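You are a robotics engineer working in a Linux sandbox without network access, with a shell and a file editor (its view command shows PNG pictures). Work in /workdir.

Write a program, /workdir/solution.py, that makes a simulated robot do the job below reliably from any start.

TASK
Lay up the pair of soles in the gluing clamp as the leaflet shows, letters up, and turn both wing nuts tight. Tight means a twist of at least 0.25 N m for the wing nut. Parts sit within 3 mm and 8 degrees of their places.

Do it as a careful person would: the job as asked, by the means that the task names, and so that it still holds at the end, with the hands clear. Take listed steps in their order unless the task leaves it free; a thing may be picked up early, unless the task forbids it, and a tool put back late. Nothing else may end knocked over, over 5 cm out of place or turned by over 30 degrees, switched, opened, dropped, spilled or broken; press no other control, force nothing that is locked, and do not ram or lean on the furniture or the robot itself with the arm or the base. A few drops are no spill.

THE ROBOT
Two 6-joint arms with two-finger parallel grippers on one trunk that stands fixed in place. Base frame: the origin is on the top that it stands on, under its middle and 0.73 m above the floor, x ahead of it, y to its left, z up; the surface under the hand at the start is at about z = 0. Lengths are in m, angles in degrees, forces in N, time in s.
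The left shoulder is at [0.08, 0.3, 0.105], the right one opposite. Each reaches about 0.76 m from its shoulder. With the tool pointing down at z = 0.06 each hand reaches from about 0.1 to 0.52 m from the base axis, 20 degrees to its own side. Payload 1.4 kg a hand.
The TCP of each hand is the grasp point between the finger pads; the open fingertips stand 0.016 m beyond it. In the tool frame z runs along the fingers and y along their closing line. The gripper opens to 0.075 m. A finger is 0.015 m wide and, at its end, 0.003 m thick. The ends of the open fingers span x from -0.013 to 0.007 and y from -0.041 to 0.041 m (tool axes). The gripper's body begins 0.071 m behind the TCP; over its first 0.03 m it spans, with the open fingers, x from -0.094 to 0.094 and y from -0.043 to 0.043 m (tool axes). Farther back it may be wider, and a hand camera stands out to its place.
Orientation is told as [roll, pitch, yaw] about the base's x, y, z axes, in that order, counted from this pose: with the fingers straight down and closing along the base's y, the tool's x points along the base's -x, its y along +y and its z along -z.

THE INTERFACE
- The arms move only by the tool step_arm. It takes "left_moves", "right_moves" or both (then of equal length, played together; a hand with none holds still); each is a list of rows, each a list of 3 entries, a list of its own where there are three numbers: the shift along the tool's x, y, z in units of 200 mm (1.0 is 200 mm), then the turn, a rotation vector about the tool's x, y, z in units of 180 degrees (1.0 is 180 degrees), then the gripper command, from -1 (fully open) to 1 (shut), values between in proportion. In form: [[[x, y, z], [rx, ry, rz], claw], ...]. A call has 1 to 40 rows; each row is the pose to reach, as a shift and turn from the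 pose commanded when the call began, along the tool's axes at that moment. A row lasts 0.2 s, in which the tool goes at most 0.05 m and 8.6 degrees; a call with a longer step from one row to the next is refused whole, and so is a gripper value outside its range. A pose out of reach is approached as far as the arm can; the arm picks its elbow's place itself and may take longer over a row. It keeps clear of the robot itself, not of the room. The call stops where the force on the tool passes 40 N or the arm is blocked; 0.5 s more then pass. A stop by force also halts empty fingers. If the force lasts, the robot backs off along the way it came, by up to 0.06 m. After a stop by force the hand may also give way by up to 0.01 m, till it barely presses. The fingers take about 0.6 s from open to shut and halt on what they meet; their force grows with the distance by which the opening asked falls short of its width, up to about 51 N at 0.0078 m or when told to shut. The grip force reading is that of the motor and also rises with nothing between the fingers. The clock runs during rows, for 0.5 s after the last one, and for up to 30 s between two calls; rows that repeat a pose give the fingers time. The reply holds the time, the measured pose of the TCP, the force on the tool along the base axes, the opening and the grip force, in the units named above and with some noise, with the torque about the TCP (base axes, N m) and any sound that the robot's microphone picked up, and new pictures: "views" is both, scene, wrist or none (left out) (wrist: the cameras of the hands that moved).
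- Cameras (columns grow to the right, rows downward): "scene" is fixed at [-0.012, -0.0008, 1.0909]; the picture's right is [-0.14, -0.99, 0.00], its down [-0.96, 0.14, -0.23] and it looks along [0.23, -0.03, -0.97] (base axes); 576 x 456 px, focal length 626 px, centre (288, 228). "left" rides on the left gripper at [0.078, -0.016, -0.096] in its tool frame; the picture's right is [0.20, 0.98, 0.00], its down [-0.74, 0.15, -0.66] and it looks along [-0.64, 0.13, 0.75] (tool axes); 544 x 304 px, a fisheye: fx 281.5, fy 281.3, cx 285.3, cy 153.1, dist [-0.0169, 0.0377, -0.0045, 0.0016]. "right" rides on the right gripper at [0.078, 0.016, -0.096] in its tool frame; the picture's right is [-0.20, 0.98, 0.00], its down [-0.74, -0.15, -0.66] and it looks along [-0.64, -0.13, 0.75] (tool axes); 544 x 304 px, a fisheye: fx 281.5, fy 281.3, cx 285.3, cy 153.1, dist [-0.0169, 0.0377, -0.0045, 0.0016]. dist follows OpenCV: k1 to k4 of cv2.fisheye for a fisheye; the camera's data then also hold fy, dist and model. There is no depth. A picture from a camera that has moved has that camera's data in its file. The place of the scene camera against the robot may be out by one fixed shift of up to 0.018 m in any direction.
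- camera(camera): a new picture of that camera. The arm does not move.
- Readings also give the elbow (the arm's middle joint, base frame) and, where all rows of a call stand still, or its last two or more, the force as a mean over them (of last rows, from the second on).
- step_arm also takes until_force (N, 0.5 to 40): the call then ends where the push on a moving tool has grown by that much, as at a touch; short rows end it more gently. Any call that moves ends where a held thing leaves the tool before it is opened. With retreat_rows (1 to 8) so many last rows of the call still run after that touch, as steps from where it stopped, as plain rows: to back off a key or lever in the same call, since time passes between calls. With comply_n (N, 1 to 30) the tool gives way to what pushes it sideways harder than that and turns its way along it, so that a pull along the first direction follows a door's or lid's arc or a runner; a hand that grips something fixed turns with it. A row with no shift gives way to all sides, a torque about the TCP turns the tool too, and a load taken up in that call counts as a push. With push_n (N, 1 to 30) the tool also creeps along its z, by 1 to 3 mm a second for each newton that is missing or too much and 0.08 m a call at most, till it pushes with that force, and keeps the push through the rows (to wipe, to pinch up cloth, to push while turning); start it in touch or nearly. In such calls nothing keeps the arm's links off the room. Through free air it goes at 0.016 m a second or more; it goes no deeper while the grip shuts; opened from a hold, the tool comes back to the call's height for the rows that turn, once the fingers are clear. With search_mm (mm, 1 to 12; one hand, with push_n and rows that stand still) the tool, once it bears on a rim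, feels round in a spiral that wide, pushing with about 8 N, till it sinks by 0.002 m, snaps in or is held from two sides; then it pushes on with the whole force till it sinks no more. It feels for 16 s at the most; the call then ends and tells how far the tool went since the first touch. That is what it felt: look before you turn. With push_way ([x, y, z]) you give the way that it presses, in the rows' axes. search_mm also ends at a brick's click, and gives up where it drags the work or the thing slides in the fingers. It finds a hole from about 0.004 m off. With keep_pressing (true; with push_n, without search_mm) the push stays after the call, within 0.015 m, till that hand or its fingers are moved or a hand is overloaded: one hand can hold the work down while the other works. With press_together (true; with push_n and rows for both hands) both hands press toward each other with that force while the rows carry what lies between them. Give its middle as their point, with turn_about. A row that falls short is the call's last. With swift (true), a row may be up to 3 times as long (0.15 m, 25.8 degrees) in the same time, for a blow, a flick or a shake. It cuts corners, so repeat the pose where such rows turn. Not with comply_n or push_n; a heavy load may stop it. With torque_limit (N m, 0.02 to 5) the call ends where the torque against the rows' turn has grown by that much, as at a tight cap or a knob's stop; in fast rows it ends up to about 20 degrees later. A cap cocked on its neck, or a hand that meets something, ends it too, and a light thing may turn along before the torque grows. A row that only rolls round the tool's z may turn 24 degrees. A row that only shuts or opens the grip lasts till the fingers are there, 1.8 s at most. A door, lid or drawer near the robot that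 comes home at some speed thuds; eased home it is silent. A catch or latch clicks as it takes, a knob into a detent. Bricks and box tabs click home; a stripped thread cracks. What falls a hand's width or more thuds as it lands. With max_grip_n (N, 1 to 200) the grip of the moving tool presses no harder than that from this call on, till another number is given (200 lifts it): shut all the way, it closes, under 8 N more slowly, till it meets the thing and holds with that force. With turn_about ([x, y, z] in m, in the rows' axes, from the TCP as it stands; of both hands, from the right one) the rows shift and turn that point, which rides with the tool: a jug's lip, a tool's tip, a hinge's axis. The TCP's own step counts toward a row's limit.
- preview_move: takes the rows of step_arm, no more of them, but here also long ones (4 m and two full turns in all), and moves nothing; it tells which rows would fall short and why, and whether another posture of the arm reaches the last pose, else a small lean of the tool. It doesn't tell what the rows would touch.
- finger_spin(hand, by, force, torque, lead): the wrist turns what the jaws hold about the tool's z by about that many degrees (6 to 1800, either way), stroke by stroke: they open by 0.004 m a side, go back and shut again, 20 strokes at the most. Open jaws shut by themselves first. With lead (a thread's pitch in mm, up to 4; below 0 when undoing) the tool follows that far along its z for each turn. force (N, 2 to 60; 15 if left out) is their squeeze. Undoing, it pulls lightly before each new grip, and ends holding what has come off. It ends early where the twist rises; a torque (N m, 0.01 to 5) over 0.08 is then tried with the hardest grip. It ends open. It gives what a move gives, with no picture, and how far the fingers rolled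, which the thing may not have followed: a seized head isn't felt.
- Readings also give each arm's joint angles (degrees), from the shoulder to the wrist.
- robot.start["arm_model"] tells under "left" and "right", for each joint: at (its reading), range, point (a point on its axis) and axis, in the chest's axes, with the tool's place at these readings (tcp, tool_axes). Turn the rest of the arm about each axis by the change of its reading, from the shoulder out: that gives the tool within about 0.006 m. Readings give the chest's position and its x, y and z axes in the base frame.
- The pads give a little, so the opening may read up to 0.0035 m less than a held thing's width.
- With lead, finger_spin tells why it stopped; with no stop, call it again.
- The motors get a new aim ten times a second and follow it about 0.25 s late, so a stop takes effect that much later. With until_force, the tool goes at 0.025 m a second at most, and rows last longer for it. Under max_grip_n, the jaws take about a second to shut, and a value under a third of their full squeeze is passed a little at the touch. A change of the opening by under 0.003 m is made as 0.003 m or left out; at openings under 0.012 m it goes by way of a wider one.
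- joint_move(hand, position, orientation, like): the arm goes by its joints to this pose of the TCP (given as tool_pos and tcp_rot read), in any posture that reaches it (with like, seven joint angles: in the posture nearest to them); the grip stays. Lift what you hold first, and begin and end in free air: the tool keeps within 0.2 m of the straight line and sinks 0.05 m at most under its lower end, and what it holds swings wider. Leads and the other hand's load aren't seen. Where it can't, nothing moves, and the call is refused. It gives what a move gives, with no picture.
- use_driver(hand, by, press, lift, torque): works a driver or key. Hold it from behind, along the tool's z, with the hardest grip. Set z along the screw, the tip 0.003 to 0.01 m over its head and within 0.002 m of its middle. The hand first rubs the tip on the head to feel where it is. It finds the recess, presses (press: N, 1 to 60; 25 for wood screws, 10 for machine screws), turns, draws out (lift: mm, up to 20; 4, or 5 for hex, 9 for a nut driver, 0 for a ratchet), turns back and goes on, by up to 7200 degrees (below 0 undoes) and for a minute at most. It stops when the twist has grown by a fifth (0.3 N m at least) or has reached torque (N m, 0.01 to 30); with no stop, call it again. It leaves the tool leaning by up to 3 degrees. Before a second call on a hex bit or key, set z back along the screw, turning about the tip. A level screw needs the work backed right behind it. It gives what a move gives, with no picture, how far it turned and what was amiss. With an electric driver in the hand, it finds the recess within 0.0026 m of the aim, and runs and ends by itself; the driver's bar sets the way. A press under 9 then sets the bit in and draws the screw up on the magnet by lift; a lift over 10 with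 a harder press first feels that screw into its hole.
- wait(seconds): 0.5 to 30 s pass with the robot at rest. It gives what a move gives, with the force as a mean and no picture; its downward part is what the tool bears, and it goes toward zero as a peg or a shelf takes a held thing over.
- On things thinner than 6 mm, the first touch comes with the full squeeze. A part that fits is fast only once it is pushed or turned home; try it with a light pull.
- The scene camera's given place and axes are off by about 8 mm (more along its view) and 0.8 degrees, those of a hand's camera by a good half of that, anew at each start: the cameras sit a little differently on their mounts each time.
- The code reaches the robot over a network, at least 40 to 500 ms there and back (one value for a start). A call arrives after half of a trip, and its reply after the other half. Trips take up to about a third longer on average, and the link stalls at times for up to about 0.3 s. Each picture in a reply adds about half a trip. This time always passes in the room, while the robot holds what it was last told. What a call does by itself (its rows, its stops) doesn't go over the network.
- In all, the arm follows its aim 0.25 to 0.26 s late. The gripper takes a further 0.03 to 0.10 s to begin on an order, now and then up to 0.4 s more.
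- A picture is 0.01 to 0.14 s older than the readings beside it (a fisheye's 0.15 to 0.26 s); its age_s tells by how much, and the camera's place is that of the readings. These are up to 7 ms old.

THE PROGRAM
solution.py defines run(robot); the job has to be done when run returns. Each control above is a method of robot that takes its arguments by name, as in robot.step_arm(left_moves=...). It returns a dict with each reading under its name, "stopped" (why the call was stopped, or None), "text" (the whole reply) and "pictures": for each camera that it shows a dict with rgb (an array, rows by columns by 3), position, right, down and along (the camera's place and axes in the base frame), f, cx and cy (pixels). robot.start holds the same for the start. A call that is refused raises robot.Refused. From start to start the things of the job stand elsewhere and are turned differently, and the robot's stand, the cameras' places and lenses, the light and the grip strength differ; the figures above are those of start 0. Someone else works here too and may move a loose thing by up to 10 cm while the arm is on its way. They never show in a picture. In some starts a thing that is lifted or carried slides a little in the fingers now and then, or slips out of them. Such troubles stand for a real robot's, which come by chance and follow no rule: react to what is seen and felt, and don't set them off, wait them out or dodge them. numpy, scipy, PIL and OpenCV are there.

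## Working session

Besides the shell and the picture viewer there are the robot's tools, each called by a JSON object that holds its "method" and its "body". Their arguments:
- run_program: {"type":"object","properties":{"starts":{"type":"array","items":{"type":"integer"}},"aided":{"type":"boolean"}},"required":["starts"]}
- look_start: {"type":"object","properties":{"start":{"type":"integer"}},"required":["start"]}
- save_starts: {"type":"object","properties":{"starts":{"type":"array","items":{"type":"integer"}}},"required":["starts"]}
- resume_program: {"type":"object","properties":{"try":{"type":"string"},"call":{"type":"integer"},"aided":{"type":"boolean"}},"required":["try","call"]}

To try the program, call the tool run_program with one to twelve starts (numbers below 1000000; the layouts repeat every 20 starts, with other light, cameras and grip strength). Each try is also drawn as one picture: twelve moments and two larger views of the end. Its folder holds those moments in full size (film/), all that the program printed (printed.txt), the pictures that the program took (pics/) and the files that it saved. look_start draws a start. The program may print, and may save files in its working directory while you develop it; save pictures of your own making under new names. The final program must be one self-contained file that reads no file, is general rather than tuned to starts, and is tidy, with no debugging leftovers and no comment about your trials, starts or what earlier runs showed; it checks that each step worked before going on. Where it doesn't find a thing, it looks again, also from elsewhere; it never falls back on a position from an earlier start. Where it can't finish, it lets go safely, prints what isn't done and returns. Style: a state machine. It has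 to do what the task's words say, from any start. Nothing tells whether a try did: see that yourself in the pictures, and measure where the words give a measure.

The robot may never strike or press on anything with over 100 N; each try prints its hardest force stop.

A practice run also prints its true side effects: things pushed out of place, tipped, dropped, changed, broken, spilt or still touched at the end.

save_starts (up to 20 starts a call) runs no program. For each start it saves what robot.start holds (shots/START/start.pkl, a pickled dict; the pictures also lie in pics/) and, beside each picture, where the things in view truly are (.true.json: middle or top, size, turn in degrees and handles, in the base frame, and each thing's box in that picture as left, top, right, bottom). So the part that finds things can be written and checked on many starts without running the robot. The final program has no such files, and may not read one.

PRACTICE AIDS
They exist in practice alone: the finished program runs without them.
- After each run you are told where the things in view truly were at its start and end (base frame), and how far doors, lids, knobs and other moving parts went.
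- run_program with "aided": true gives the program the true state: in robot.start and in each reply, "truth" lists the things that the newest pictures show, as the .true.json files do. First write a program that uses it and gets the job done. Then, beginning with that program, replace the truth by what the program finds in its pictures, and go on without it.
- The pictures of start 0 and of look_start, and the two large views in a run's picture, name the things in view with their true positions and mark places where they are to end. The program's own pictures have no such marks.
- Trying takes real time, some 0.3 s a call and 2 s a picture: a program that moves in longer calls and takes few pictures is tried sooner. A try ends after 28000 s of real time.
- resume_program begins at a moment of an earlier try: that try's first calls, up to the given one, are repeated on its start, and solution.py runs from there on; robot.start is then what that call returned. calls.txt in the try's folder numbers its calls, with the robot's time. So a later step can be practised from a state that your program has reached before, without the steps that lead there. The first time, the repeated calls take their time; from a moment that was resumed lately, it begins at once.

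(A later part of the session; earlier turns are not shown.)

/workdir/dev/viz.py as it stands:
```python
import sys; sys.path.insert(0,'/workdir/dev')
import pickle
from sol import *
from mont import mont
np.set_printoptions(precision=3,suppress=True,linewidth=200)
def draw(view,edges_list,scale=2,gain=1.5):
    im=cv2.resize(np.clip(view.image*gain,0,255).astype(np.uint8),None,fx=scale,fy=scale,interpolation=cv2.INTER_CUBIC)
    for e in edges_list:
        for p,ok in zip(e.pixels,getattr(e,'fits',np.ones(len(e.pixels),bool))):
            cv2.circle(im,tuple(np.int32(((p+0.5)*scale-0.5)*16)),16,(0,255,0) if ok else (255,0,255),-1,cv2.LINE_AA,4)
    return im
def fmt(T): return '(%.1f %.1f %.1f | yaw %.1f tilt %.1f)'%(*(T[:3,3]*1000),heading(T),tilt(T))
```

```bash
cd /workdir && ls -la . src dev runs && cat src/a_shapes.py
```

```text
.:
total 40
drwxr-xr-x  9 agent agent 4096 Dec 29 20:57 .
drwxr-xr-x 22 root  root  4096 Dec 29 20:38 ..
drwxr-xr-x  3 agent agent 4096 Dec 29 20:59 dev
drwxr-xr-x  2 agent agent 4096 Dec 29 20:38 pics
drwxr-xr-x  7 agent agent 4096 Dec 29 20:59 runs
drwxr-xr-x 22 agent agent 4096 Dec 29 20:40 shots
-rw-r--r--  1 agent agent 1261 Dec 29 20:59 solution.py
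drwxr-xr-x  2 agent agent 4096 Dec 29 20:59 src
drwxr-xr-x  3 agent agent 4096 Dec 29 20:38 start0
drwxr-xr-x  2 agent agent 4096 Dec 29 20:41 tmp

dev:
total 112
drwxr-xr-x 3 agent agent  4096 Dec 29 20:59 .
drwxr-xr-x 9 agent agent  4096 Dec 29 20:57 ..
drwxr-xr-x 2 agent agent  4096 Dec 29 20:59 __pycache__
-rw-r--r-- 1 agent agent  5265 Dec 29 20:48 ba_bed.py
-rw-r--r-- 1 agent agent  4619 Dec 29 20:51 ba_finger.py
-rw-r--r-- 1 agent agent  3489 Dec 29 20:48 bed_ba.pkl
-rw-r--r-- 1 agent agent   145 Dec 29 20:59 build.py
-rw-r--r-- 1 agent agent  1650 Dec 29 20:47 cam.py
-rw-r--r-- 1 agent agent  3708 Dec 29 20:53 finger.pkl
-rw-r--r-- 1 agent agent  2656 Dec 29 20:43 kin.py
-rw-r--r-- 1 agent agent   810 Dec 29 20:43 kin0.py
-rw-r--r-- 1 agent agent   981 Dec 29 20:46 mont.py
-rw-r--r-- 1 agent agent   457 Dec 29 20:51 nom.pkl
-rw-r--r-- 1 agent agent 37347 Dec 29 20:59 sol.py
-rw-r--r-- 1 agent agent   661 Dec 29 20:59 viz.py
-rw-r--r-- 1 agent agent  2157 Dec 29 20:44 xl.py
-rw-r--r-- 1 agent agent   832 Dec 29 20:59 xp.py

runs:
total 28
drwxr-xr-x 7 agent agent 4096 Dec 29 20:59 .
drwxr-xr-x 9 agent agent 4096 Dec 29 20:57 ..
drwxr-xr-x 3 agent agent 4096 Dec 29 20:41 002_start1
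drwxr-xr-x 4 agent agent 4096 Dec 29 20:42 003_start1
drwxr-xr-x 4 agent agent 4096 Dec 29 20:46 004_start3
drwxr-xr-x 4 agent agent 4096 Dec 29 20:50 005_start3
drwxr-xr-x 4 agent agent 4096 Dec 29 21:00 006_start4

src:
total 48
drwxr-xr-x 2 agent agent  4096 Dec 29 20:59 .
drwxr-xr-x 9 agent agent  4096 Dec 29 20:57 ..
-rw-r--r-- 1 agent agent 11925 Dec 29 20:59 a_shapes.py
-rw-r--r-- 1 agent agent  6416 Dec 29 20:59 b_arm.py
-rw-r--r-- 1 agent agent 16298 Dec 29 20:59 c_vision.py
-rw-r--r-- 1 agent agent  2710 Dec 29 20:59 d_rig.py
"""Lay up a pair of soles in the gluing clamp and tighten both wing nuts.

The hand cameras see everything. Known shapes of the parts are matched to the
pictures, and one Kalman filter keeps the parts' poses together with the
errors of the arms and of the camera mounts. A state machine takes the parts
in the leaflet's order and checks each step before it goes on.
Lengths are in metres and angles in degrees.
"""
import itertools

import cv2
import numpy as np
from scipy.interpolate import CubicSpline
from scipy.ndimage import gaussian_filter1d
from scipy.spatial.transform import Rotation

MM = 1e-3
RAD = np.pi / 180


# ---------------------------------------------------------------- frames

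def turn(axis, degrees):
    """A 4 x 4 turn about axis 0, 1 or 2."""
    i, j = (axis + 1) % 3, (axis + 2) % 3
    pose = np.eye(4)
    pose[i, i] = pose[j, j] = np.cos(degrees * RAD)
    pose[j, i] = np.sin(degrees * RAD)
    pose[i, j] = -pose[j, i]
    return pose


def shift(x=0.0, y=0.0, z=0.0):
    pose = np.eye(4)
    pose[:3, 3] = x, y, z
    return pose


def flat(x, y, z, yaw):
    return shift(x, y, z) @ turn(2, yaw)


def inverse(pose):
    back = np.eye(4)
    back[:3, :3] = pose[:3, :3].T
    back[:3, 3] = -pose[:3, :3].T @ pose[:3, 3]
    return back


def carry(pose, points):
    return np.asarray(points) @ pose[:3, :3].T + pose[:3, 3]


def nudged(pose, step):
    """The pose shifted by step[:3] and turned about its origin by step[3:]."""
    moved = shift(*(pose[:3, 3] + step[:3]))
    moved[:3, :3] = cv2.Rodrigues(np.asarray(step[3:], float) * RAD)[0] @ pose[:3, :3]
    return moved


def between(start, end):
    """The step with which nudged() takes start to end."""
    spin = Rotation.from_matrix(end[:3, :3] @ start[:3, :3].T).as_rotvec(degrees=True)
    return np.r_[end[:3, 3] - start[:3, 3], spin]


def heading(pose):
    return np.arctan2(pose[1, 0], pose[0, 0]) / RAD


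def tilt(pose):
    return np.arccos(np.clip(pose[2, 2], -1, 1)) / RAD


def wrap(degrees, period=360):
    return (degrees + period / 2) % period - period / 2


def length(vectors):
    return np.linalg.norm(vectors, axis=-1)


def unit(vectors):
    return vectors / (length(vectors)[..., None] + 1e-12)


def twists(axes, point):
    """World twists of shifts along the axes and of turns about them at a point."""
    columns = np.zeros((6, 6))
    columns[:3, :3] = axes
    columns[:3, 3:] = np.cross(point, axes.T).T * RAD
    columns[3:, 3:] = axes * RAD
    return columns


# ---------------------------------------------------------------- shapes

# Colour of an upward face and how much its brightness varies.
COLOURS = {
    "mat": ((33, 60, 62), 0.18), "table": ((100, 78, 50), 0.22),
    "steel": ((90, 94, 93), 0.2), "metal": ((85, 87, 85), 0.7),
    "black": ((36, 36, 36), 0.22), "white": ((140, 140, 134), 0.18),
    "pink": ((130, 62, 86), 0.18), "wood": ((118, 90, 53), 0.18),
    "red": ((105, 40, 35), 0.18), "paper": ((130, 130, 125), 0.6),
}

TABLE_Z, BOARD_Z, BATTEN_Z = 0.0, 10 * MM, 17 * MM
BOARD_SIZE = np.array([330, 880]) * MM
PLATE, PIN_TOP, STUD_TOP = 8 * MM, 47 * MM, 78 * MM
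STUD_X, SOLE_Y, GROOVE_DEPTH = 42 * MM, 51.8 * MM, 3 * MM
THICKNESS = {"outsole": 8 * MM, "midsole": 10 * MM, "footbed": 8 * MM, "pad": 17 * MM,
             "bar": 10 * MM, "washer": 8 * MM}
PINS = np.array([(77, 19.5), (61, 78), (-77, 33.5), (-77, 73.5)]) * MM
LEFT_SOLE = np.array([
    (82.9, -16.1), (82.5, -7.3), (79.3, 1.1), (74.5, 8.6), (68.7, 15.4), (61.9, 21.2),
    (54.2, 25.8), (46.0, 29.3), (37.4, 31.6), (28.6, 33.0), (19.6, 33.3), (10.7, 32.9),
    (1.8, 31.9), (-7.0, 30.6), (-15.9, 29.3), (-24.8, 28.3), (-33.6, 27.3), (-42.6, 26.7),
    (-51.5, 26.4), (-60.4, 25.3), (-68.9, 22.6), (-76.0, 17.3), (-80.8, 9.8), (-82.5, 1.1),
    (-80.4, -7.6), (-75.1, -14.7), (-67.5, -19.4), (-58.9, -21.5), (-50.0, -21.7), (-41.0, -21.0),
    (-32.2, -19.8), (-23.3, -18.9), (-14.4, -18.7), (-5.5, -19.7), (3.2, -21.7), (11.8, -24.3),
    (20.3, -27.1), (28.8, -29.8), (37.5, -31.9), (46.3, -33.0), (55.3, -33.4), (64.2, -32.6),
    (72.7, -29.9), (79.5, -24.3),
]) * MM
WING = np.array([(7, 1), (16, 4), (24.5, 12), (24.5, 20), (21, 23), (15, 22), (7, 10)]) * MM


def sole_outline(side, count=64):
    """Anticlockwise outline with the toe toward +x; side is 1 for left, -1 for right."""
    ring = np.vstack([LEFT_SOLE, LEFT_SOLE[:1]])
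    run = np.r_[0, np.cumsum(length(np.diff(ring, axis=0)))]
    points = CubicSpline(run, ring, bc_type="periodic")(np.arange(count) * run[-1] / count)
    return (points * [1, side])[::side]


def circle(radius, middle=(0, 0), count=20):
    angles = np.arange(count) * 2 * np.pi / count
    return np.c_[np.cos(angles), np.sin(angles)] * radius / np.cos(np.pi / count) + middle


def oblong(size, corner=0.5 * MM):
    angles = np.linspace(0, 90, 5 if corner > MM else 2)
    arcs = [np.c_[np.cos((angles + 90 * k) * RAD), np.sin((angles + 90 * k) * RAD)] * corner
            + (np.divide(size, 2) - corner) * signs
            for k, signs in enumerate([(1, 1), (-1, 1), (-1, -1), (1, -1)])]
    return np.vstack(arcs)


def slab(ring, low, high):
    """The part of an outline between two values of x."""
    kept = []
    for a, b in zip(ring, np.roll(ring, -1, axis=0)):
        if low <= a[0] <= high:
            kept.append(a)
        kept += [a + (b - a) * (x - a[0]) / (b[0] - a[0]) for x in (low, high)
                 if (a[0] - x) * (b[0] - x) < 0]
    return np.array(kept)


def spread(ring, step):
    """Points about `step` apart on a closed outline, with their directions."""
    sides = np.roll(ring, -1, axis=0) - ring
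    counts = np.round(length(sides) / step).astype(int)
    counts[(counts == 0) & (length(sides) > 1.2 * MM)] = 1
    points = [a + side * (k + 0.5) / n for a, side, n in zip(ring, sides, counts) for k in range(n)]
    return np.array(points), np.repeat(unit(sides), counts, axis=0)


class Prism:
    """An outline, with holes running clockwise, drawn out along z."""

    def __init__(self, rings, low, high, colour, wall=None, place=None, step=5 * MM):
        self.rings, self.low, self.high = rings, low, high
        self.colour, self.wall = colour, wall or colour
        self.place = np.eye(4) if place is None else place
        self.corners = np.vstack(rings)
        self.sides = np.vstack([np.roll(r, -1, axis=0) - r for r in rings])
        self.before = np.vstack([r - np.roll(r, 1, axis=0) for r in rings])
        self.points, self.ways = map(np.vstack, zip(*(spread(r, step) for r in rings)))
        self.box = np.array([[*self.corners.min(0), low], [*self.corners.max(0), high]])

    def edges(self, eye):
        """Points and directions of the edges that may show from the eye."""
        def facing(points, ways):
            return ways[:, 1] * (eye[0] - points[:, 0]) > ways[:, 0] * (eye[1] - points[:, 1])

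        walls = facing(self.points, self.ways)
        points, ways = [], []
        for z, shown in ((self.high, walls | (eye[2] > self.high)), (self.low, walls | (eye[2] < self.low))):
            points.append(np.c_[self.points[shown], np.full(shown.sum(), z)])
            ways.append(np.c_[self.ways[shown], np.zeros(shown.sum())])
        rims = self.corners[facing(self.corners, self.sides) != facing(self.corners, self.before)]
        for z in np.arange(self.low + 3 * MM, self.high - 2 * MM, 4 * MM):
            points.append(np.c_[rims, np.full(len(rims), z)])
            ways.append(np.tile([0, 0, 1.0], (len(rims), 1)))
        return np.vstack(points), np.vstack(ways)

    def hit(self, eye, rays):
        """Indices of the rays that meet the prism, their range, and whether on a wall."""
        rays = np.where(np.abs(rays) < 1e-9, 1e-9, rays)
        planes = (self.box[:, None] - eye) / rays
        enter, leave = planes.min(0), planes.max(0)
        near = np.flatnonzero(np.maximum(enter.max(1), 0) < leave.min(1))
        rays, enter, leave = rays[near], enter[near, 2:], leave[near, 2:]
        offset = self.corners - eye[:2]
        cross = rays[:, :1] * self.sides[:, 1] - rays[:, 1:2] * self.sides[:, 0] + 1e-15
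        share = (offset[:, 0] * rays[:, 1:2] - offset[:, 1] * rays[:, :1]) / cross
        reach = (offset[:, 0] * self.sides[:, 1] - offset[:, 1] * self.sides[:, 0]) / cross
        reach = np.where((share >= 0) & (share < 1), reach, np.inf)
        on_face = (reach < enter).sum(1) % 2 == 1
        walls = np.where((reach >= np.maximum(enter, 0)) & (reach < leave), reach, np.inf)
        return near, np.where(on_face, enter[:, 0], walls.min(1, initial=np.inf)), ~on_face

    def distance(self, points):
        """Signed distance of points from the prism, holes left aside."""
        ring = self.rings[0]
        sides = self.sides[:len(ring)]
        offset = points[:, None, :2] - ring
        share = np.clip((offset * sides).sum(2) / (sides ** 2).sum(1), 0, 1)
        across = length(offset - share[..., None] * sides).min(1)
        spans = (offset[..., 1] >= 0) != (offset[..., 1] >= sides[:, 1])
        ahead = offset[..., 0] < offset[..., 1] * sides[:, 0] / (sides[:, 1] + 1e-15)
        across[(spans & ahead).sum(1) % 2 == 1] *= -1
        along = np.maximum(self.low - points[:, 2], points[:, 2] - self.high)
        outside = np.hypot(np.maximum(across, 0), np.maximum(along, 0))
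        return outside + np.minimum(np.maximum(across, along), 0)


def build(kind, side):
    """The prisms of a thing, whose origin is the middle of its underside."""
    if kind == "board":
        return [Prism([oblong(BOARD_SIZE, 6 * MM)], 0, BOARD_Z, "mat", "table", step=12 * MM)]
    if kind == "bed":
        pins = [Prism([circle(3 * MM, pin * [1, y], 12)], PLATE, PIN_TOP - 3 * MM, "metal")
                for pin in PINS for y in (1, -1)]
        studs = [Prism([circle(4 * MM, (x, 0), 16)], PLATE, STUD_TOP - 0.5 * MM, "metal")
                 for x in (STUD_X, -STUD_X)]
        return [Prism([oblong((0.2, 0.2), 8 * MM)], 0, PLATE, "steel", step=4 * MM)] + pins + studs
    if kind == "nut":
        hub = Prism([circle(8.5 * MM), circle(3.5 * MM, count=12)[::-1]], 0, 11 * MM, "metal", step=2 * MM)
        return [hub] + [Prism([WING], -1.7 * MM, 1.7 * MM, "metal", place=turn(2, yaw) @ turn(0, 90),
                              step=2 * MM) for yaw in (0, 180)]
    high = THICKNESS[kind]
    hole = circle(4.5 * MM, count=16)[::-1]
    if kind == "washer":
        return [Prism([circle(11 * MM, count=32), hole], 0, high, "white", step=2 * MM)]
    if kind == "bar":
        return [Prism([oblong((170 * MM, 20 * MM)), hole], 0, high, "red", step=3 * MM)]
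    ring = sole_outline(side)
    if kind == "pad":
        inner, outer = STUD_X - 10.5 * MM, STUD_X + 10.5 * MM
        return [Prism([ring], 0, high - GROOVE_DEPTH, "wood")] + [
            Prism([slab(ring, *span)], high - GROOVE_DEPTH, high, "wood")
            for span in ((-1, -outer), (-inner, inner), (outer, 1))]
    return [Prism([ring], 0, high, {"outsole": "black", "midsole": "white", "footbed": "pink"}[kind])]


class Body:
    """A thing with a pose in the frame of its parent: the room, the bed or a hand."""

    def __init__(self, name, kind, side=0):
        self.name, self.kind, self.side = name, kind, side
        self.prisms = build(kind, side)
        self.parent = self.local = self.slot = None

    @property
    def pose(self):
        return self.local if self.parent is None else self.parent.pose @ self.local

    def motion(self, size):
        """The body's world twist for each entry of the filter's state."""
        columns = np.zeros((6, size)) if self.parent is None else self.parent.motion(size)
        axes = np.eye(3) if self.parent is None else self.parent.pose[:3, :3]
        columns[:, self.slot] = twists(axes, self.pose[:3, 3])
        return columns

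    def solids(self, pose=None):
        pose = self.pose if pose is None else pose
        return [(prism, pose @ prism.place) for prism in self.prisms]
```

```bash
cd /workdir && cat src/b_arm.py src/d_rig.py && cat dev/build.py dev/xp.py solution.py
```

```text
# ---------------------------------------------------------------- arms

JOINT_LOW = np.array([-148, -88, 2, -88, 2, -118.0])
JOINT_HIGH = np.array([173, 118, 175, 88, 178, 118.0])
UPPER_ARM, FOREARM, WRIST_DROP = 0.264, np.array([0.245, 0, 0.06]), 0.074
WRIST_TO_TCP = np.array([0.044, 0, 0.1663])
DOWN = turn(1, 180)
FULL_OPENING, TIP = 75 * MM, 16 * MM
# One finger's rim in the tool frame, y counted from its gripping face.
FINGER = np.array([(-62.4, 3, -49), (-5.8, 0, 14), (5.4, 0, 16), (6.5, 2.5, 16), (7.2, 7.2, -12.5),
                   (7.2, 25.7, -57), (8, 25.7, -66), (-64, 33, -60)]) * MM
# A hand's entries in the filter: joint offsets, sag under weight, camera mount, joint play.
OFFSETS, SAG, MOUNT, PLAY = slice(0, 6), slice(6, 9), slice(9, 15), slice(15, 21)
PLAY_SIGMA = np.array([0.2, 0.2, 0.25, 0.2, 0.2, 0.2])
HAND_SIGMA = np.r_[[2.0] * 6, [0.2] * 3, [4 * MM] * 3, [0.35] * 3, PLAY_SIGMA]


def tool_at(point, yaw, pitch=0.0, roll=0.0):
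    return shift(*point) @ turn(2, yaw) @ turn(1, pitch) @ turn(0, roll) @ DOWN


class Arm:
    """Kinematics of one arm; side is 1 for the left and -1 for the right."""

    def __init__(self, side):
        self.side = side
        self.base = np.array([0.06, 0.3 * side, 0.105])

    def chain(self, joints):
        """The tool's pose and the point and axis of each joint."""
        links = [(self.base, 2, -self.side, 0), ((0.02, 0, 0), 1, 1, 0), ((0, 0, UPPER_ARM), 1, 1, 90),
                 (FOREARM, 1, 1, 90), ((0, 0, -WRIST_DROP), 0, self.side, 90), ((0, 0, 0), 2, self.side, 0)]
        pose, points, axes = np.eye(4), [], []
        for angle, (offset, axis, sense, zero) in zip(joints, links):
            pose = pose @ shift(*offset) @ turn(axis, sense * (angle - zero))
            points.append(pose[:3, 3])
            axes.append(sense * pose[:3, axis])
        return pose @ DOWN @ shift(*WRIST_TO_TCP), np.array(points), np.array(axes)

    def solve(self, pose):
        """Joint angles for a tool pose; too far a pose gives a stretched elbow past its limit."""
        wrist = pose[:3, 3] - pose[:3, :3] @ WRIST_TO_TCP - self.base
        bearing = np.arctan2(wrist[1], wrist[0]) / RAD
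        lean = turn(2, -bearing) @ pose @ DOWN
        pitch = np.arctan2(lean[0, 2], lean[2, 2])
        roll = np.arcsin(np.clip(-lean[1, 2], -1, 1)) / RAD
        spin = np.arctan2(lean[1, 0], lean[1, 1]) / RAD
        out = np.hypot(*wrist[:2]) - 0.02 + WRIST_DROP * np.sin(pitch)
        up = wrist[2] + WRIST_DROP * np.cos(pitch)
        span, fore = np.hypot(out, up), np.hypot(FOREARM[0], FOREARM[2])
        rise = np.arccos(np.clip((UPPER_ARM ** 2 + span ** 2 - fore ** 2) / (2 * UPPER_ARM * span), -1, 1))
        bend = np.arccos(np.clip((span ** 2 - UPPER_ARM ** 2 - fore ** 2) / (2 * UPPER_ARM * fore), -1, 1))
        shoulder = (np.arctan2(out, up) - rise) / RAD
        elbow = (bend + np.arctan2(FOREARM[2], FOREARM[0])) / RAD
        if span > UPPER_ARM + fore - 8 * MM:
            elbow -= 20 + 100 * span
        return np.array([-self.side * bearing, shoulder, elbow, pitch / RAD - shoulder - elbow + 180,
                         90 + self.side * roll, self.side * spin])

    def loads(self, joints):
        """Rough torque of the arm's own weight at each joint, sorted by the SAG entries."""
        pose, points, axes = self.chain(joints)
        masses = [(1.2, (points[1] + points[2]) / 2, 2), (1.0, (points[2] + points[3]) / 2, 3),
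                  (0.6, points[3], 4), (1.1, carry(pose, (-0.044, 0, -0.125)), 6)]
        table = np.zeros((6, 3))
        for joint, column in ((1, 0), (2, 1), (3, 2), (4, 2)):
            lever = sum(mass * (point - points[joint]) for mass, point, carriers in masses if joint < carriers)
            table[joint, column] = 9.8 * (lever[0] * axes[joint][1] - lever[1] * axes[joint][0])
        return table


class Hand(Arm):
    """An arm with its estimated errors, which turn readings into true poses and back."""

    def __init__(self, side, start):
        super().__init__(side)
        self.name = "left" if side > 0 else "right"
        self.errors = np.zeros(len(HAND_SIGMA))
        self.slot = self.held = self.gain = None
        self.moving = False
        self.read(start)
        self.command, self.claw = self.reading, self.width
        picture = start["pictures"][self.name]
        camera = shift(*picture["position"])
        camera[:3, :3] = Rotation.from_matrix(np.c_[picture["right"], picture["down"], picture["along"]]).as_matrix()
        self.mount = inverse(self.reading) @ camera

    def read(self, reply):
        self.reading = self.chain(np.delete(reply[self.name + "_joint angles"], 2))[0]
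        self.reading[:3, 3] = reply[self.name + "_tool_pos"]
        self.joints = self.solve(self.reading)
        self.width = reply[self.name + "_width"]
        self.force = np.array(reply.get(self.name + "_mean force", reply[self.name + "_contact_force"]))

    def error_at(self, joints):
        return self.errors[OFFSETS] + self.loads(joints) @ self.errors[SAG] + self.errors[PLAY]

    def pose_at(self, joints):
        return self.chain(joints + self.error_at(joints))[0]

    @property
    def pose(self):
        return self.pose_at(self.joints)

    def camera_at(self, joints):
        return self.pose_at(joints) @ nudged(self.mount, self.errors[MOUNT])

    def joints_for(self, pose):
        """The readings at which the tool truly has this pose."""
        joints = self.solve(pose)
        return joints - self.error_at(joints - self.errors[OFFSETS])

    def room(self, pose):
        """Degrees left to the nearest joint limit at a true pose."""
        joints = self.solve(pose) - self.errors[OFFSETS]
        return min((joints - JOINT_LOW).min(), (JOINT_HIGH - joints).min())

    def motion(self, size):
        """The tool's world twist for each entry of the filter's state."""
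        _, points, axes = self.chain(self.joints + self.error_at(self.joints))
        screws = np.vstack([np.cross(points, axes).T, axes.T]) * RAD
        columns = np.zeros((6, size))
        own = columns[:, self.slot]
        own[:, OFFSETS] = own[:, PLAY] = screws
        own[:, SAG] = screws @ self.loads(self.joints)
        return columns

    def camera_motion(self, size):
        columns = self.motion(size)
        columns[:, self.slot][:, MOUNT] = twists(self.pose[:3, :3], self.camera_at(self.joints)[:3, 3])
        return columns


# ---------------------------------------------------------------- motion

def line(start, end, stride=0.035, swing=8.0):
    """Poses from start (left out) to end in even steps."""
    step = between(start, end)
    count = int(max(1, np.ceil(length(step[:3]) / stride), np.ceil(length(step[3:]) / swing)))
    return [nudged(start, step * (k + 1) / count) for k in range(count)]


class Rig:
    """Moves the hands to true poses and keeps the filter up with the readings."""

    def __init__(self, robot, hands, estimate):
        self.robot, self.hands, self.filter = robot, hands, estimate
        self.reply = robot.start

    def take(self, reply):
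        self.reply = reply
        for hand in self.hands:
            before = hand.joints
            hand.read(reply)
            if np.abs(hand.joints - before).max() > 0.3:
                self.filter.travelled(hand, hand.joints - before)
            if reply["stopped"] and hand.moving or f"{hand.name} hand out of reach" in reply["text"]:
                hand.command = hand.reading
        return reply

    def send(self, aims, **options):
        """Play lists of commanded poses, one list for each hand that moves."""
        count = max(map(len, aims.values()))
        for first in range(0, count, 40):
            moves = {}
            for hand in self.hands:
                hand.moving = hand in aims
            for hand, poses in aims.items():
                poses = (poses + poses[-1:] * count)[first:min(first + 40, count)]
                steps = [between(np.eye(4), inverse(hand.command) @ pose) for pose in poses]
                claw = float(np.clip(1 - 2 * hand.claw / FULL_OPENING, -1, 1))
                moves[hand.name + "_moves"] = [[(s[:3] / 0.2).tolist(), (s[3:] / 180).tolist(), claw] for s in steps]
                hand.command = poses[-1]
            self.take(self.robot.step_arm(**moves, **options))
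            if self.reply["stopped"] or "out of reach" in self.reply["text"]:
                return False
        return True

    def aims(self, hand, poses, stride=0.035):
        """Commanded poses that lead the tool through these true poses."""
        aims = [hand.command]
        for pose in poses:
            joints = np.clip(hand.joints_for(pose), JOINT_LOW + 0.3, JOINT_HIGH - 0.3)
            aims += line(aims[-1], hand.chain(joints)[0], stride)
        return aims[1:]

    def move(self, hand, poses, stride=0.035, rest=1, **options):
        aims = self.aims(hand, poses, stride)
        return self.send({hand: aims + aims[-1:] * rest}, **options)

    def look(self, hand):
        reply = self.take(self.robot.camera(camera=hand.name))
        return View(hand, reply["pictures"][hand.name])


import glob
src=''.join(open(f).read() for f in sorted(glob.glob('/workdir/src/*.py'))).rstrip()+'\n'
open('/workdir/dev/sol.py','w').write(src)
import sys; sys.path.insert(0,'/workdir/dev')
from viz import *
LOG=[]
class Rec:
    def __init__(s,r): s.r=r; s.start=r.start; s.Refused=r.Refused; LOG.append(('start',{},r.start))
    def __getattr__(s,n):
        def f(**k):
            o=getattr(s.r,n)(**k);LOG.append((n,k,o));return o
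        return f
def save(): pickle.dump(LOG,open('log.pkl','wb'))
def setup(robot):
    r=Rec(robot);H=[Hand(1,r.start),Hand(-1,r.start)];bed=Body('bed','bed');board=Body('board','board')
    F=Filter(H,[bed,board]);rig=Rig(r,H,F)
    tr={t['name']:t for t in r.start['truth']};t=tr['steel clamp bed']
    F.put(bed,None,flat(*t['centre'][:2],.01,t['yaw']+90),[.001,.001,2e-4,.05,.05,.5]);t=tr['black left outsole']
    F.put(board,None,flat(t['centre'][0]+.052,t['centre'][1]-.174,0,0),[.003,.003,2e-4,.05,.05,.3])
    return H,F,rig,bed
import sys; sys.path.insert(0,'/workdir/dev')
from xp import *
import time
def run(robot):
    t0=time.time()
    (L,R),F,rig,bed=setup(robot)
    def go(h,p,yaw,pitch=0,**k):
        T=tool_at(p,yaw,pitch)
        if h.room(T)<1: print('unreach',p,yaw); return
        rig.move(h,[T]);v=rig.look(h);q=F.observe(v,[bed]);print(h.name,p,yaw,'q%.2f'%q,fmt(h.pose),h.errors[PLAY]);return v
    go(R,[.33,-.25,.13],0)
    for yaw in (0,45,90,120): v=go(R,[.26,-.14,.135],yaw);F.observe_fingers(v)
    go(R,[.28,-.12,.11],0)
    c=R.command.copy()
    for ax in range(3):
        for d in [1,2,3,4,3,2,1,0,-1,-2,-1.5,-1,-.5,0]:
            T=c.copy();T[ax,3]+=d*1e-3;rig.send({R:[T,T]});v=rig.look(R);r=R.reading.copy()
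            F.loosen(R,np.r_[np.zeros(15),[.3]*6]);F.observe(v,[bed])
            print(ax,d,'read',(r[:3,3]-c[:3,3])*1000,'true',(R.pose[:3,3]-[.28,-.12,.11])*1000,R.force)
    for yaw,p in ((0,0),(90,0),(0,-40),(45,-20)): go(R,[.425,-.236,.055],yaw,p)
    go(R,[.33,-.3,.13],0)
    go(L,[.33,.2,.13],0)
    for yaw in (-30,-60,-90,-120): v=go(L,[.30,.02,.115],yaw);F.observe_fingers(v)
    for yaw,p in ((-90,0),(-90,-40),(-10,-40)): go(L,[.42,.014,.055],yaw,p)
    go(L,[.33,.1,.12],-30)
    print(L.errors,R.errors,time.time()-t0)
    save()
```

```bash
cd /workdir && cat src/c_vision.py && cat dev/viz.py dev/mont.py
```

```text
# ---------------------------------------------------------------- pictures

class View:
    """One picture of a hand camera, with the readings that go with it."""

    def __init__(self, hand, picture):
        self.hand, self.joints, self.width = hand, hand.joints, hand.width
        self.focal = np.array([picture["f"], picture["fy"]])
        self.centre = np.array([picture["cx"], picture["cy"]])
        self.bend = np.r_[picture["dist"][::-1], 1]
        self.raw = cv2.GaussianBlur(picture["rgb"].astype(np.float32), (0, 0), 0.6)
        self.size = np.array(self.raw.shape[1::-1])
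        if hand.gain is None:
            self.balance()

    def balance(self):
        """Take the camera's brightness and colour cast from the teal mat."""
        red, green, blue = self.raw.transpose(2, 0, 1)
        teal = (green > 1.4 * red) & (blue > 1.3 * red) & (green > 20)
        if teal.sum() > 10000:
            self.hand.gain = np.float32(np.median(self.raw[teal], axis=0) / COLOURS["mat"][0])

    @property
    def image(self):
        return self.raw if self.hand.gain is None else self.raw / self.hand.gain

    @property
    def camera(self):
        return self.hand.camera_at(self.joints)

    def project(self, camera, points):
        local = (points - camera[:3, 3]) @ camera[:3, :3]
        across = length(local[..., :2]) + 1e-12
        angle = np.arctan2(across, local[..., 2])
        radius = angle * np.polyval(self.bend, np.minimum(angle ** 2, 2.2))
        return local[..., :2] * (radius / across)[..., None] * self.focal + self.centre

    def rays(self, camera, pixels):
        plane = (pixels - self.centre) / self.focal
        radius = angle = length(plane) + 1e-12
        for _ in range(5):
            angle = radius / np.polyval(self.bend, angle ** 2)
        return np.c_[plane * (np.sin(angle) / radius)[:, None], np.cos(angle)] @ camera[:3, :3].T

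    def fingers(self):
        """The rims of both fingers in the tool frame."""
        return [(FINGER + [0, self.width / 2, 0]) * [1, y, 1] for y in (1, -1)]

    def clear(self, margin=4):
        """A mask of the pixels that the gripper leaves free."""
        camera = nudged(self.hand.mount, self.hand.errors[MOUNT])
        hidden = np.zeros(self.size[::-1], np.uint8)
        for rim in self.fingers():
            for piece in (rim[:5], rim[[0, 4, 5, 6, 7]]):
                chords = np.vstack([np.linspace(a, b, 6) for a, b in itertools.combinations(piece, 2)])
                cv2.fillConvexPoly(hidden, cv2.convexHull(np.int32(np.round(self.project(camera, chords)))), 1)
        hidden[int(0.85 * self.size[1]):] = 1
        hidden = cv2.dilate(hidden, cv2.getStructuringElement(cv2.MORPH_ELLIPSE, (2 * margin + 1,) * 2))
        return np.pad(1 - hidden[3:-3, 3:-3], 3).astype(np.float32)


def pick_up(image, pixels):
    """The image's values at sub-pixel places; nought outside it."""
    places = np.float32(pixels).reshape(len(pixels), -1, 2)
    values = cv2.remap(image, places, None, cv2.INTER_LINEAR)
    return values.reshape(pixels.shape[:-1] + image.shape[2:])


def misfit(pixels, colour, variation):
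    """Squared distance of pixels from a colour that may be lit or shaded."""
    scale = np.maximum((pixels * colour).sum(-1) / (colour * colour).sum(-1), 0.02)
    tint = length(pixels - scale[..., None] * colour) / (2.5 + 0.06 * length(pixels))
    light = np.log(scale) / variation
    return tint ** 2 + np.where(light < 0, 0.6 * light, light) ** 2


def cast(solids, eye, rays):
    """For each ray: the first solid that it meets (-1 for the table), whether on a wall, and the range."""
    ranges = np.where(rays[:, 2] < -0.05, (TABLE_Z - eye[2]) / np.minimum(rays[:, 2], -0.05), 9.0)
    found, walls = np.full(len(rays), -1), np.zeros(len(rays), bool)
    for index, (prism, pose) in enumerate(solids):
        near, reach, wall = prism.hit(carry(inverse(pose), eye), rays @ pose[:3, :3])
        first = reach < ranges[near]
        near = near[first]
        ranges[near], found[near], walls[near] = reach[first], index, wall[first]
    return found, walls, ranges


def face_colours(solids):
    """Colour and variation of the faces (even rows) and walls (odd rows); the table comes last."""
    names = [name for prism, _ in solids for name in (prism.colour, prism.wall)] + ["table"] * 2
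    colours = np.array([COLOURS[name][0] for name in names], float)
    variation = np.array([COLOURS[name][1] for name in names])
    colours[1::2] *= 0.6
    variation[1::2] += 0.15
    return colours, variation


class Edges:
    """Model edges that show in a view, and how well the picture fits across each of them."""

    STEP = 0.5

    def __init__(self, view, camera, points, ways):
        self.view, self.camera, self.points = view, camera, points
        self.pixels = view.project(camera, points)
        self.along = unit(view.project(camera, points + 1e-4 * ways) - self.pixels)
        self.across = self.along[:, ::-1] * [1, -1]
        self.owner = np.zeros(len(points), int)
        self.line = np.zeros(len(points), bool)

    def keep(self, mask):
        for name, value in vars(self).items():
            if name not in ("view", "camera"):
                setattr(self, name, value[mask])

    def gradient(self):
        """Pixels that each edge moves across itself for a world twist of its point."""
        slope = np.stack([((self.view.project(self.camera, self.points + 1e-5 * axis) - self.pixels)
                           * self.across).sum(1) for axis in np.eye(3)], axis=1) / 1e-5
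        return np.c_[slope, np.cross(self.points, slope)]

    def profiles(self, reach):
        offsets = np.arange(-reach - 2.5, reach + 2.6, self.STEP)
        middle = self.pixels[:, None] + offsets[:, None] * self.across[:, None]
        image = self.view.image
        return sum(pick_up(image, middle + k * self.along[:, None]) for k in (-1.5, 0, 1.5)) / 3

    def match(self, reach):
        """Score each offset within reach (pixels) and mark the peaks."""
        def at(pixels):
            first = int(round((pixels + 2.5) / self.STEP))
            return profile[:, first:first + count]

        profile, count = self.profiles(reach), int(round(2 * reach / self.STEP)) + 1
        self.offsets = np.linspace(-reach, reach, count)
        strength = ((at(1) + at(1.5) - at(-1) - at(-1.5)) * self.contrast[:, None]).sum(2) / 2
        for side, colour, variation in zip((-2.5, 2.5), self.colours.transpose(1, 0, 2), self.variation.T):
            fit = np.exp(-misfit(at(side), colour[:, None], variation[:, None]) / 12)
            likeness = fit if side < 0 else (0.35 + 0.65 * likeness) * (0.35 + 0.65 * fit)
        before, middle, after = (at(k)[self.line].mean(2) for k in (-2.5, 0, 2.5))
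        strength[self.line] = (middle - (before + after) / 2) / 22
        likeness[self.line] *= np.abs(before - after) < 22 * strength[self.line]
        curve = np.pad(strength, ((0, 0), (1, 1)), constant_values=9)
        left, right = curve[:, :-2] - strength, curve[:, 2:] - strength
        self.score = np.clip(strength / 0.6, 0, 1) * likeness
        self.score *= (left < 0) & (right <= 0) & (self.score > 0.22)
        self.peaks = self.offsets + self.STEP * np.clip((left - right) / (2 * (left + right) - 1e-9), -1, 1)

    def nearest(self, guess, sigma):
        """The likeliest peak near each guessed offset, and its weight."""
        weights = self.score / (1 + ((self.peaks - guess[:, None]) / sigma) ** 2) ** 2
        rows, best = np.arange(len(guess)), weights.argmax(1)
        return self.peaks[rows, best], weights[rows, best]


def body_edges(view, bodies, others):
    """The clean edges of the bodies: unhidden, and between two faces that look different."""
    camera = view.camera
    eye = camera[:3, 3]
    solids, parts = [], []
    for owner, body in enumerate(bodies):
        first = len(solids)
        for prism, pose in body.solids():
            points, ways = prism.edges(carry(inverse(pose), eye))
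            parts.append((carry(pose, points), ways @ pose[:3, :3].T, [(owner, len(solids), 0)] * len(points)))
            solids.append((prism, pose))
        for side in (1, -1) if body.kind == "bed" else ():
            points, ways = spread(sole_outline(side) + [0, side * SOLE_Y], 5 * MM)
            pose = solids[first][1]
            parts.append((carry(pose, np.c_[points, np.full(len(points), PLATE)]), ways @ pose[:3, :2].T,
                          [(owner, first, 1)] * len(points)))
    solids += others
    edges = Edges(view, camera, np.vstack([p[0] for p in parts]), np.vstack([p[1] for p in parts]))
    edges.owner, edges.solid, line = np.array([tag for p in parts for tag in p[2]]).T
    edges.line = line > 0
    edges.keep((pick_up(view.clear(), edges.pixels) > 0.99) & (length(edges.points - eye) < 0.45))

    probes = edges.pixels[:, None] + np.array([-2.4, -0.7, 0.7, 2.4])[:, None] * edges.across[:, None]
    found, walls, ranges = (a.reshape(-1, 4) for a in cast(solids, eye, view.rays(camera, probes.reshape(-1, 2))))
    faces = 2 * found + walls
    colours, variation = face_colours(solids)
    edges.colours, edges.variation = colours[faces[:, 1:3]], variation[faces[:, 1:3]]
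    own = (found[:, 1:3] == edges.solid[:, None]) & (ranges[:, 1:3] > length(edges.points - eye)[:, None] - 8 * MM)
    clean = (faces[:, 0] == faces[:, 1]) & (faces[:, 2] == faces[:, 3]) & own.any(1)

    shades = edges.colours * edges.variation[..., None]
    noise = 2.5 + 0.03 * length(edges.colours).sum(1)
    doubt = np.einsum("nsi,nsj->nij", shades, shades) + noise[:, None, None] ** 2 * np.eye(3)
    step = edges.colours[:, 1] - edges.colours[:, 0]
    way = np.linalg.solve(doubt, step[..., None])[..., 0]
    distinct = (way * step).sum(1)
    edges.contrast = way / (distinct[:, None] + 1e-9)
    edges.keep(clean & np.where(edges.line, own.all(1), distinct > 1.2))
    return edges


def finger_edges(view):
    """The outlines of the open fingers, dark against whatever lies behind them."""
    pose, points, ways = view.hand.pose, [], []
    for rim, sense in zip(view.fingers(), (1, -1)):
        for corner, count in ((0, 14), (1, 3), (2, 1), (3, 7), (4, 12)):
            points.append(np.linspace(rim[corner], rim[corner + 1], count + 2)[1:-1])
            ways.append(np.tile(sense * unit(rim[corner + 1] - rim[corner]), (count, 1)))
    edges = Edges(view, view.camera, carry(pose, np.vstack(points)), np.vstack(ways) @ pose[:3, :3].T)
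    count = len(edges.points)
    edges.colours = np.tile(np.array([COLOURS["black"][0], COLOURS["steel"][0]], float), (count, 1, 1))
    edges.variation = np.tile([0.5, 2.0], (count, 1))
    edges.contrast = np.full((count, 3), 1 / 90)
    return edges


# ---------------------------------------------------------------- the filter

class Filter:
    """Errors of both hands and poses of all bodies, with their joint covariance."""

    def __init__(self, hands, bodies):
        self.hands, self.bodies, self.size = hands, bodies, 0
        for member, size in [(hand, len(HAND_SIGMA)) for hand in hands] + [(body, 6) for body in bodies]:
            member.slot = slice(self.size, self.size + size)
            self.size += size
        self.covariance = np.zeros((self.size, self.size))
        self.random = np.random.default_rng(0)
        self.furniture = []
        for hand in hands:
            self.forget(hand, HAND_SIGMA)

    def forget(self, member, sigmas):
        self.covariance[member.slot] = self.covariance[:, member.slot] = 0
        self.loosen(member, sigmas)

    def loosen(self, member, sigmas):
        self.covariance[member.slot, member.slot] += np.diag(np.square(sigmas))

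    def put(self, body, parent, pose, sigmas):
        """Believe that a body has this world pose and rides with the parent."""
        body.parent = parent
        body.local = pose if parent is None else inverse(parent.pose) @ pose
        self.forget(body, sigmas)

    def travelled(self, hand, degrees):
        """What is known of a joint's play fades as the joint moves."""
        play = np.arange(self.size)[hand.slot][PLAY]
        kept = 0.9 * np.exp(-np.abs(degrees) / 15)
        hand.errors[PLAY] *= kept
        self.covariance[play] *= kept[:, None]
        self.covariance[:, play] *= kept
        self.covariance[play, play] += (1 - kept ** 2) * PLAY_SIGMA ** 2

    def state(self):
        return ([hand.errors.copy() for hand in self.hands], [body.local for body in self.bodies],
                self.covariance.copy())

    def restore(self, state, change=None):
        change = np.zeros(self.size) if change is None else change
        for hand, errors in zip(self.hands, state[0]):
            hand.errors = errors + change[hand.slot]
        for body, local in zip(self.bodies, state[1]):
            body.local = None if local is None else nudged(local, change[body.slot])
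        self.covariance = state[2].copy()

    def solids(self, without=()):
        return self.furniture + [solid for body in self.bodies if body.local is not None
                                 and body not in without for solid in body.solids()]

    def observe(self, view, bodies, needed=0.5):
        """Fit the bodies to the newest view; the first of them leads the wide search.

        Returns the share of the edges that fit. Below `needed` nothing is changed.
        """
        return self.fit(view, bodies, lambda: body_edges(view, bodies, self.solids(bodies)), needed)

    def observe_fingers(self, view):
        return self.fit(view, [view.hand], lambda: finger_edges(view), 0.5)

    def fit(self, view, members, find_edges, needed):
        start, change, spreads = self.state(), np.zeros(self.size), self.covariance
        for stage in range(3):
            edges = find_edges()
            if len(edges.points) < 10:
                self.restore(start)
                return 0.0
            slope = edges.gradient()
            motions = np.array([m.motion(self.size) for m in members]) - view.hand.camera_motion(self.size)
            rows = np.einsum("ni,nij->nj", slope, motions[edges.owner])
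            origin, reach = change, 3
            if stage == 0:
                reach = int(np.clip(3 * np.percentile(((rows @ spreads) * rows).sum(1), 80) ** 0.5 + 2, 4, 22))
            edges.match(reach if stage != 1 else 4)
            if reach > 4:
                doubt = motions[0] @ spreads @ motions[0].T + 1e-14 * np.eye(6)
                change = spreads @ motions[0].T @ np.linalg.solve(doubt, self.search(edges, slope, doubt))
            counts = np.bincount(edges.owner)[edges.owner]
            for sigma in (3, 2, 1.5, 1) if stage == 0 else (1.5, 1, 1):
                offsets, weights = edges.nearest(rows @ (change - origin), sigma)
                weighted = rows.T * weights / (0.4 ** 2 * (1 + counts / 30))
                gain = np.linalg.solve(np.eye(self.size) + spreads @ weighted @ rows, spreads)
                change = gain @ weighted @ (offsets + rows @ origin)
            self.restore(start, change)
        guess = rows @ (change - origin)
        offsets, weights = edges.nearest(guess, 1)
        edges.fits = (weights > 0) & (np.abs(offsets - guess) < 1)
        view.edges = edges
        if edges.fits.mean() < needed:
            self.restore(start)
        else:
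            self.covariance = (gain + gain.T) / 2
        return edges.fits.mean()

    def search(self, edges, slope, doubt):
        """The twist within the doubt that lays most edges on peaks, by shrinking random draws."""
        best, root, rows = np.zeros(6), np.linalg.cholesky(doubt), np.arange(len(slope))[:, None]
        scale = 1.0
        for blur in (2.5, 2.0, 1.5, 1.0, 1.0):
            smooth = gaussian_filter1d(edges.score, blur / edges.STEP, axis=1, mode="constant") * blur
            smooth = np.pad(np.minimum(smooth, 0.25), ((0, 0), (1, 1)))
            draws = best[:, None] + scale * self.random.standard_normal((6, 2500 if scale == 1 else 700))
            draws[:, 0] = best
            cells = np.round((slope @ root @ draws - edges.offsets[0]) / edges.STEP).astype(int) + 1
            scores = smooth[rows, np.clip(cells, 0, smooth.shape[1] - 1)].mean(0) - 0.001 * (draws ** 2).sum(0)
            best, scale = draws[:, scores.argmax()], scale * 0.55
        return root @ best


import sys; sys.path.insert(0,'/workdir/dev')
import pickle
from sol import *
from mont import mont
np.set_printoptions(precision=3,suppress=True,linewidth=200)
def draw(view,edges_list,scale=2,gain=1.5):
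    im=cv2.resize(np.clip(view.image*gain,0,255).astype(np.uint8),None,fx=scale,fy=scale,interpolation=cv2.INTER_CUBIC)
    for e in edges_list:
        for p,ok in zip(e.pixels,getattr(e,'fits',np.ones(len(e.pixels),bool))):
            cv2.circle(im,tuple(np.int32(((p+0.5)*scale-0.5)*16)),16,(0,255,0) if ok else (255,0,255),-1,cv2.LINE_AA,4)
    return im
def fmt(T): return '(%.1f %.1f %.1f | yaw %.1f tilt %.1f)'%(*(T[:3,3]*1000),heading(T),tilt(T))
import sys,pickle,cv2,numpy as np
def mont(ims,cols,out='/workdir/tmp/a.png',scale=1,labels=None):
    ims=[np.ascontiguousarray(i) for i in ims]
    if scale!=1: ims=[cv2.resize(i,None,fx=scale,fy=scale,interpolation=cv2.INTER_CUBIC if scale>1 else cv2.INTER_AREA) for i in ims]
    if labels is not None:
        ims=[i.copy() for i in ims]
        for i,l in zip(ims,labels): cv2.putText(i,str(l),(4,16),cv2.FONT_HERSHEY_SIMPLEX,0.5,(255,255,0),1)
    h=max(i.shape[0] for i in ims);w=max(i.shape[1] for i in ims)
    ims=[np.pad(i,((0,h-i.shape[0]),(0,w-i.shape[1]),(0,0))) for i in ims]
    while len(ims)%cols: ims.append(np.zeros_like(ims[0]))
    cv2.imwrite(out,np.vstack([np.hstack(ims[i:i+cols]) for i in range(0,len(ims),cols)])[...,::-1])
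if __name__=='__main__':
    L=pickle.load(open(sys.argv[1]+'/log.pkl','rb'));idx=[int(a) for a in sys.argv[4:]]
    mont([L[i]['pictures'][L[i]['side']]['rgb'] for i in idx],int(sys.argv[2]),scale=float(sys.argv[3]),labels=idx)
```

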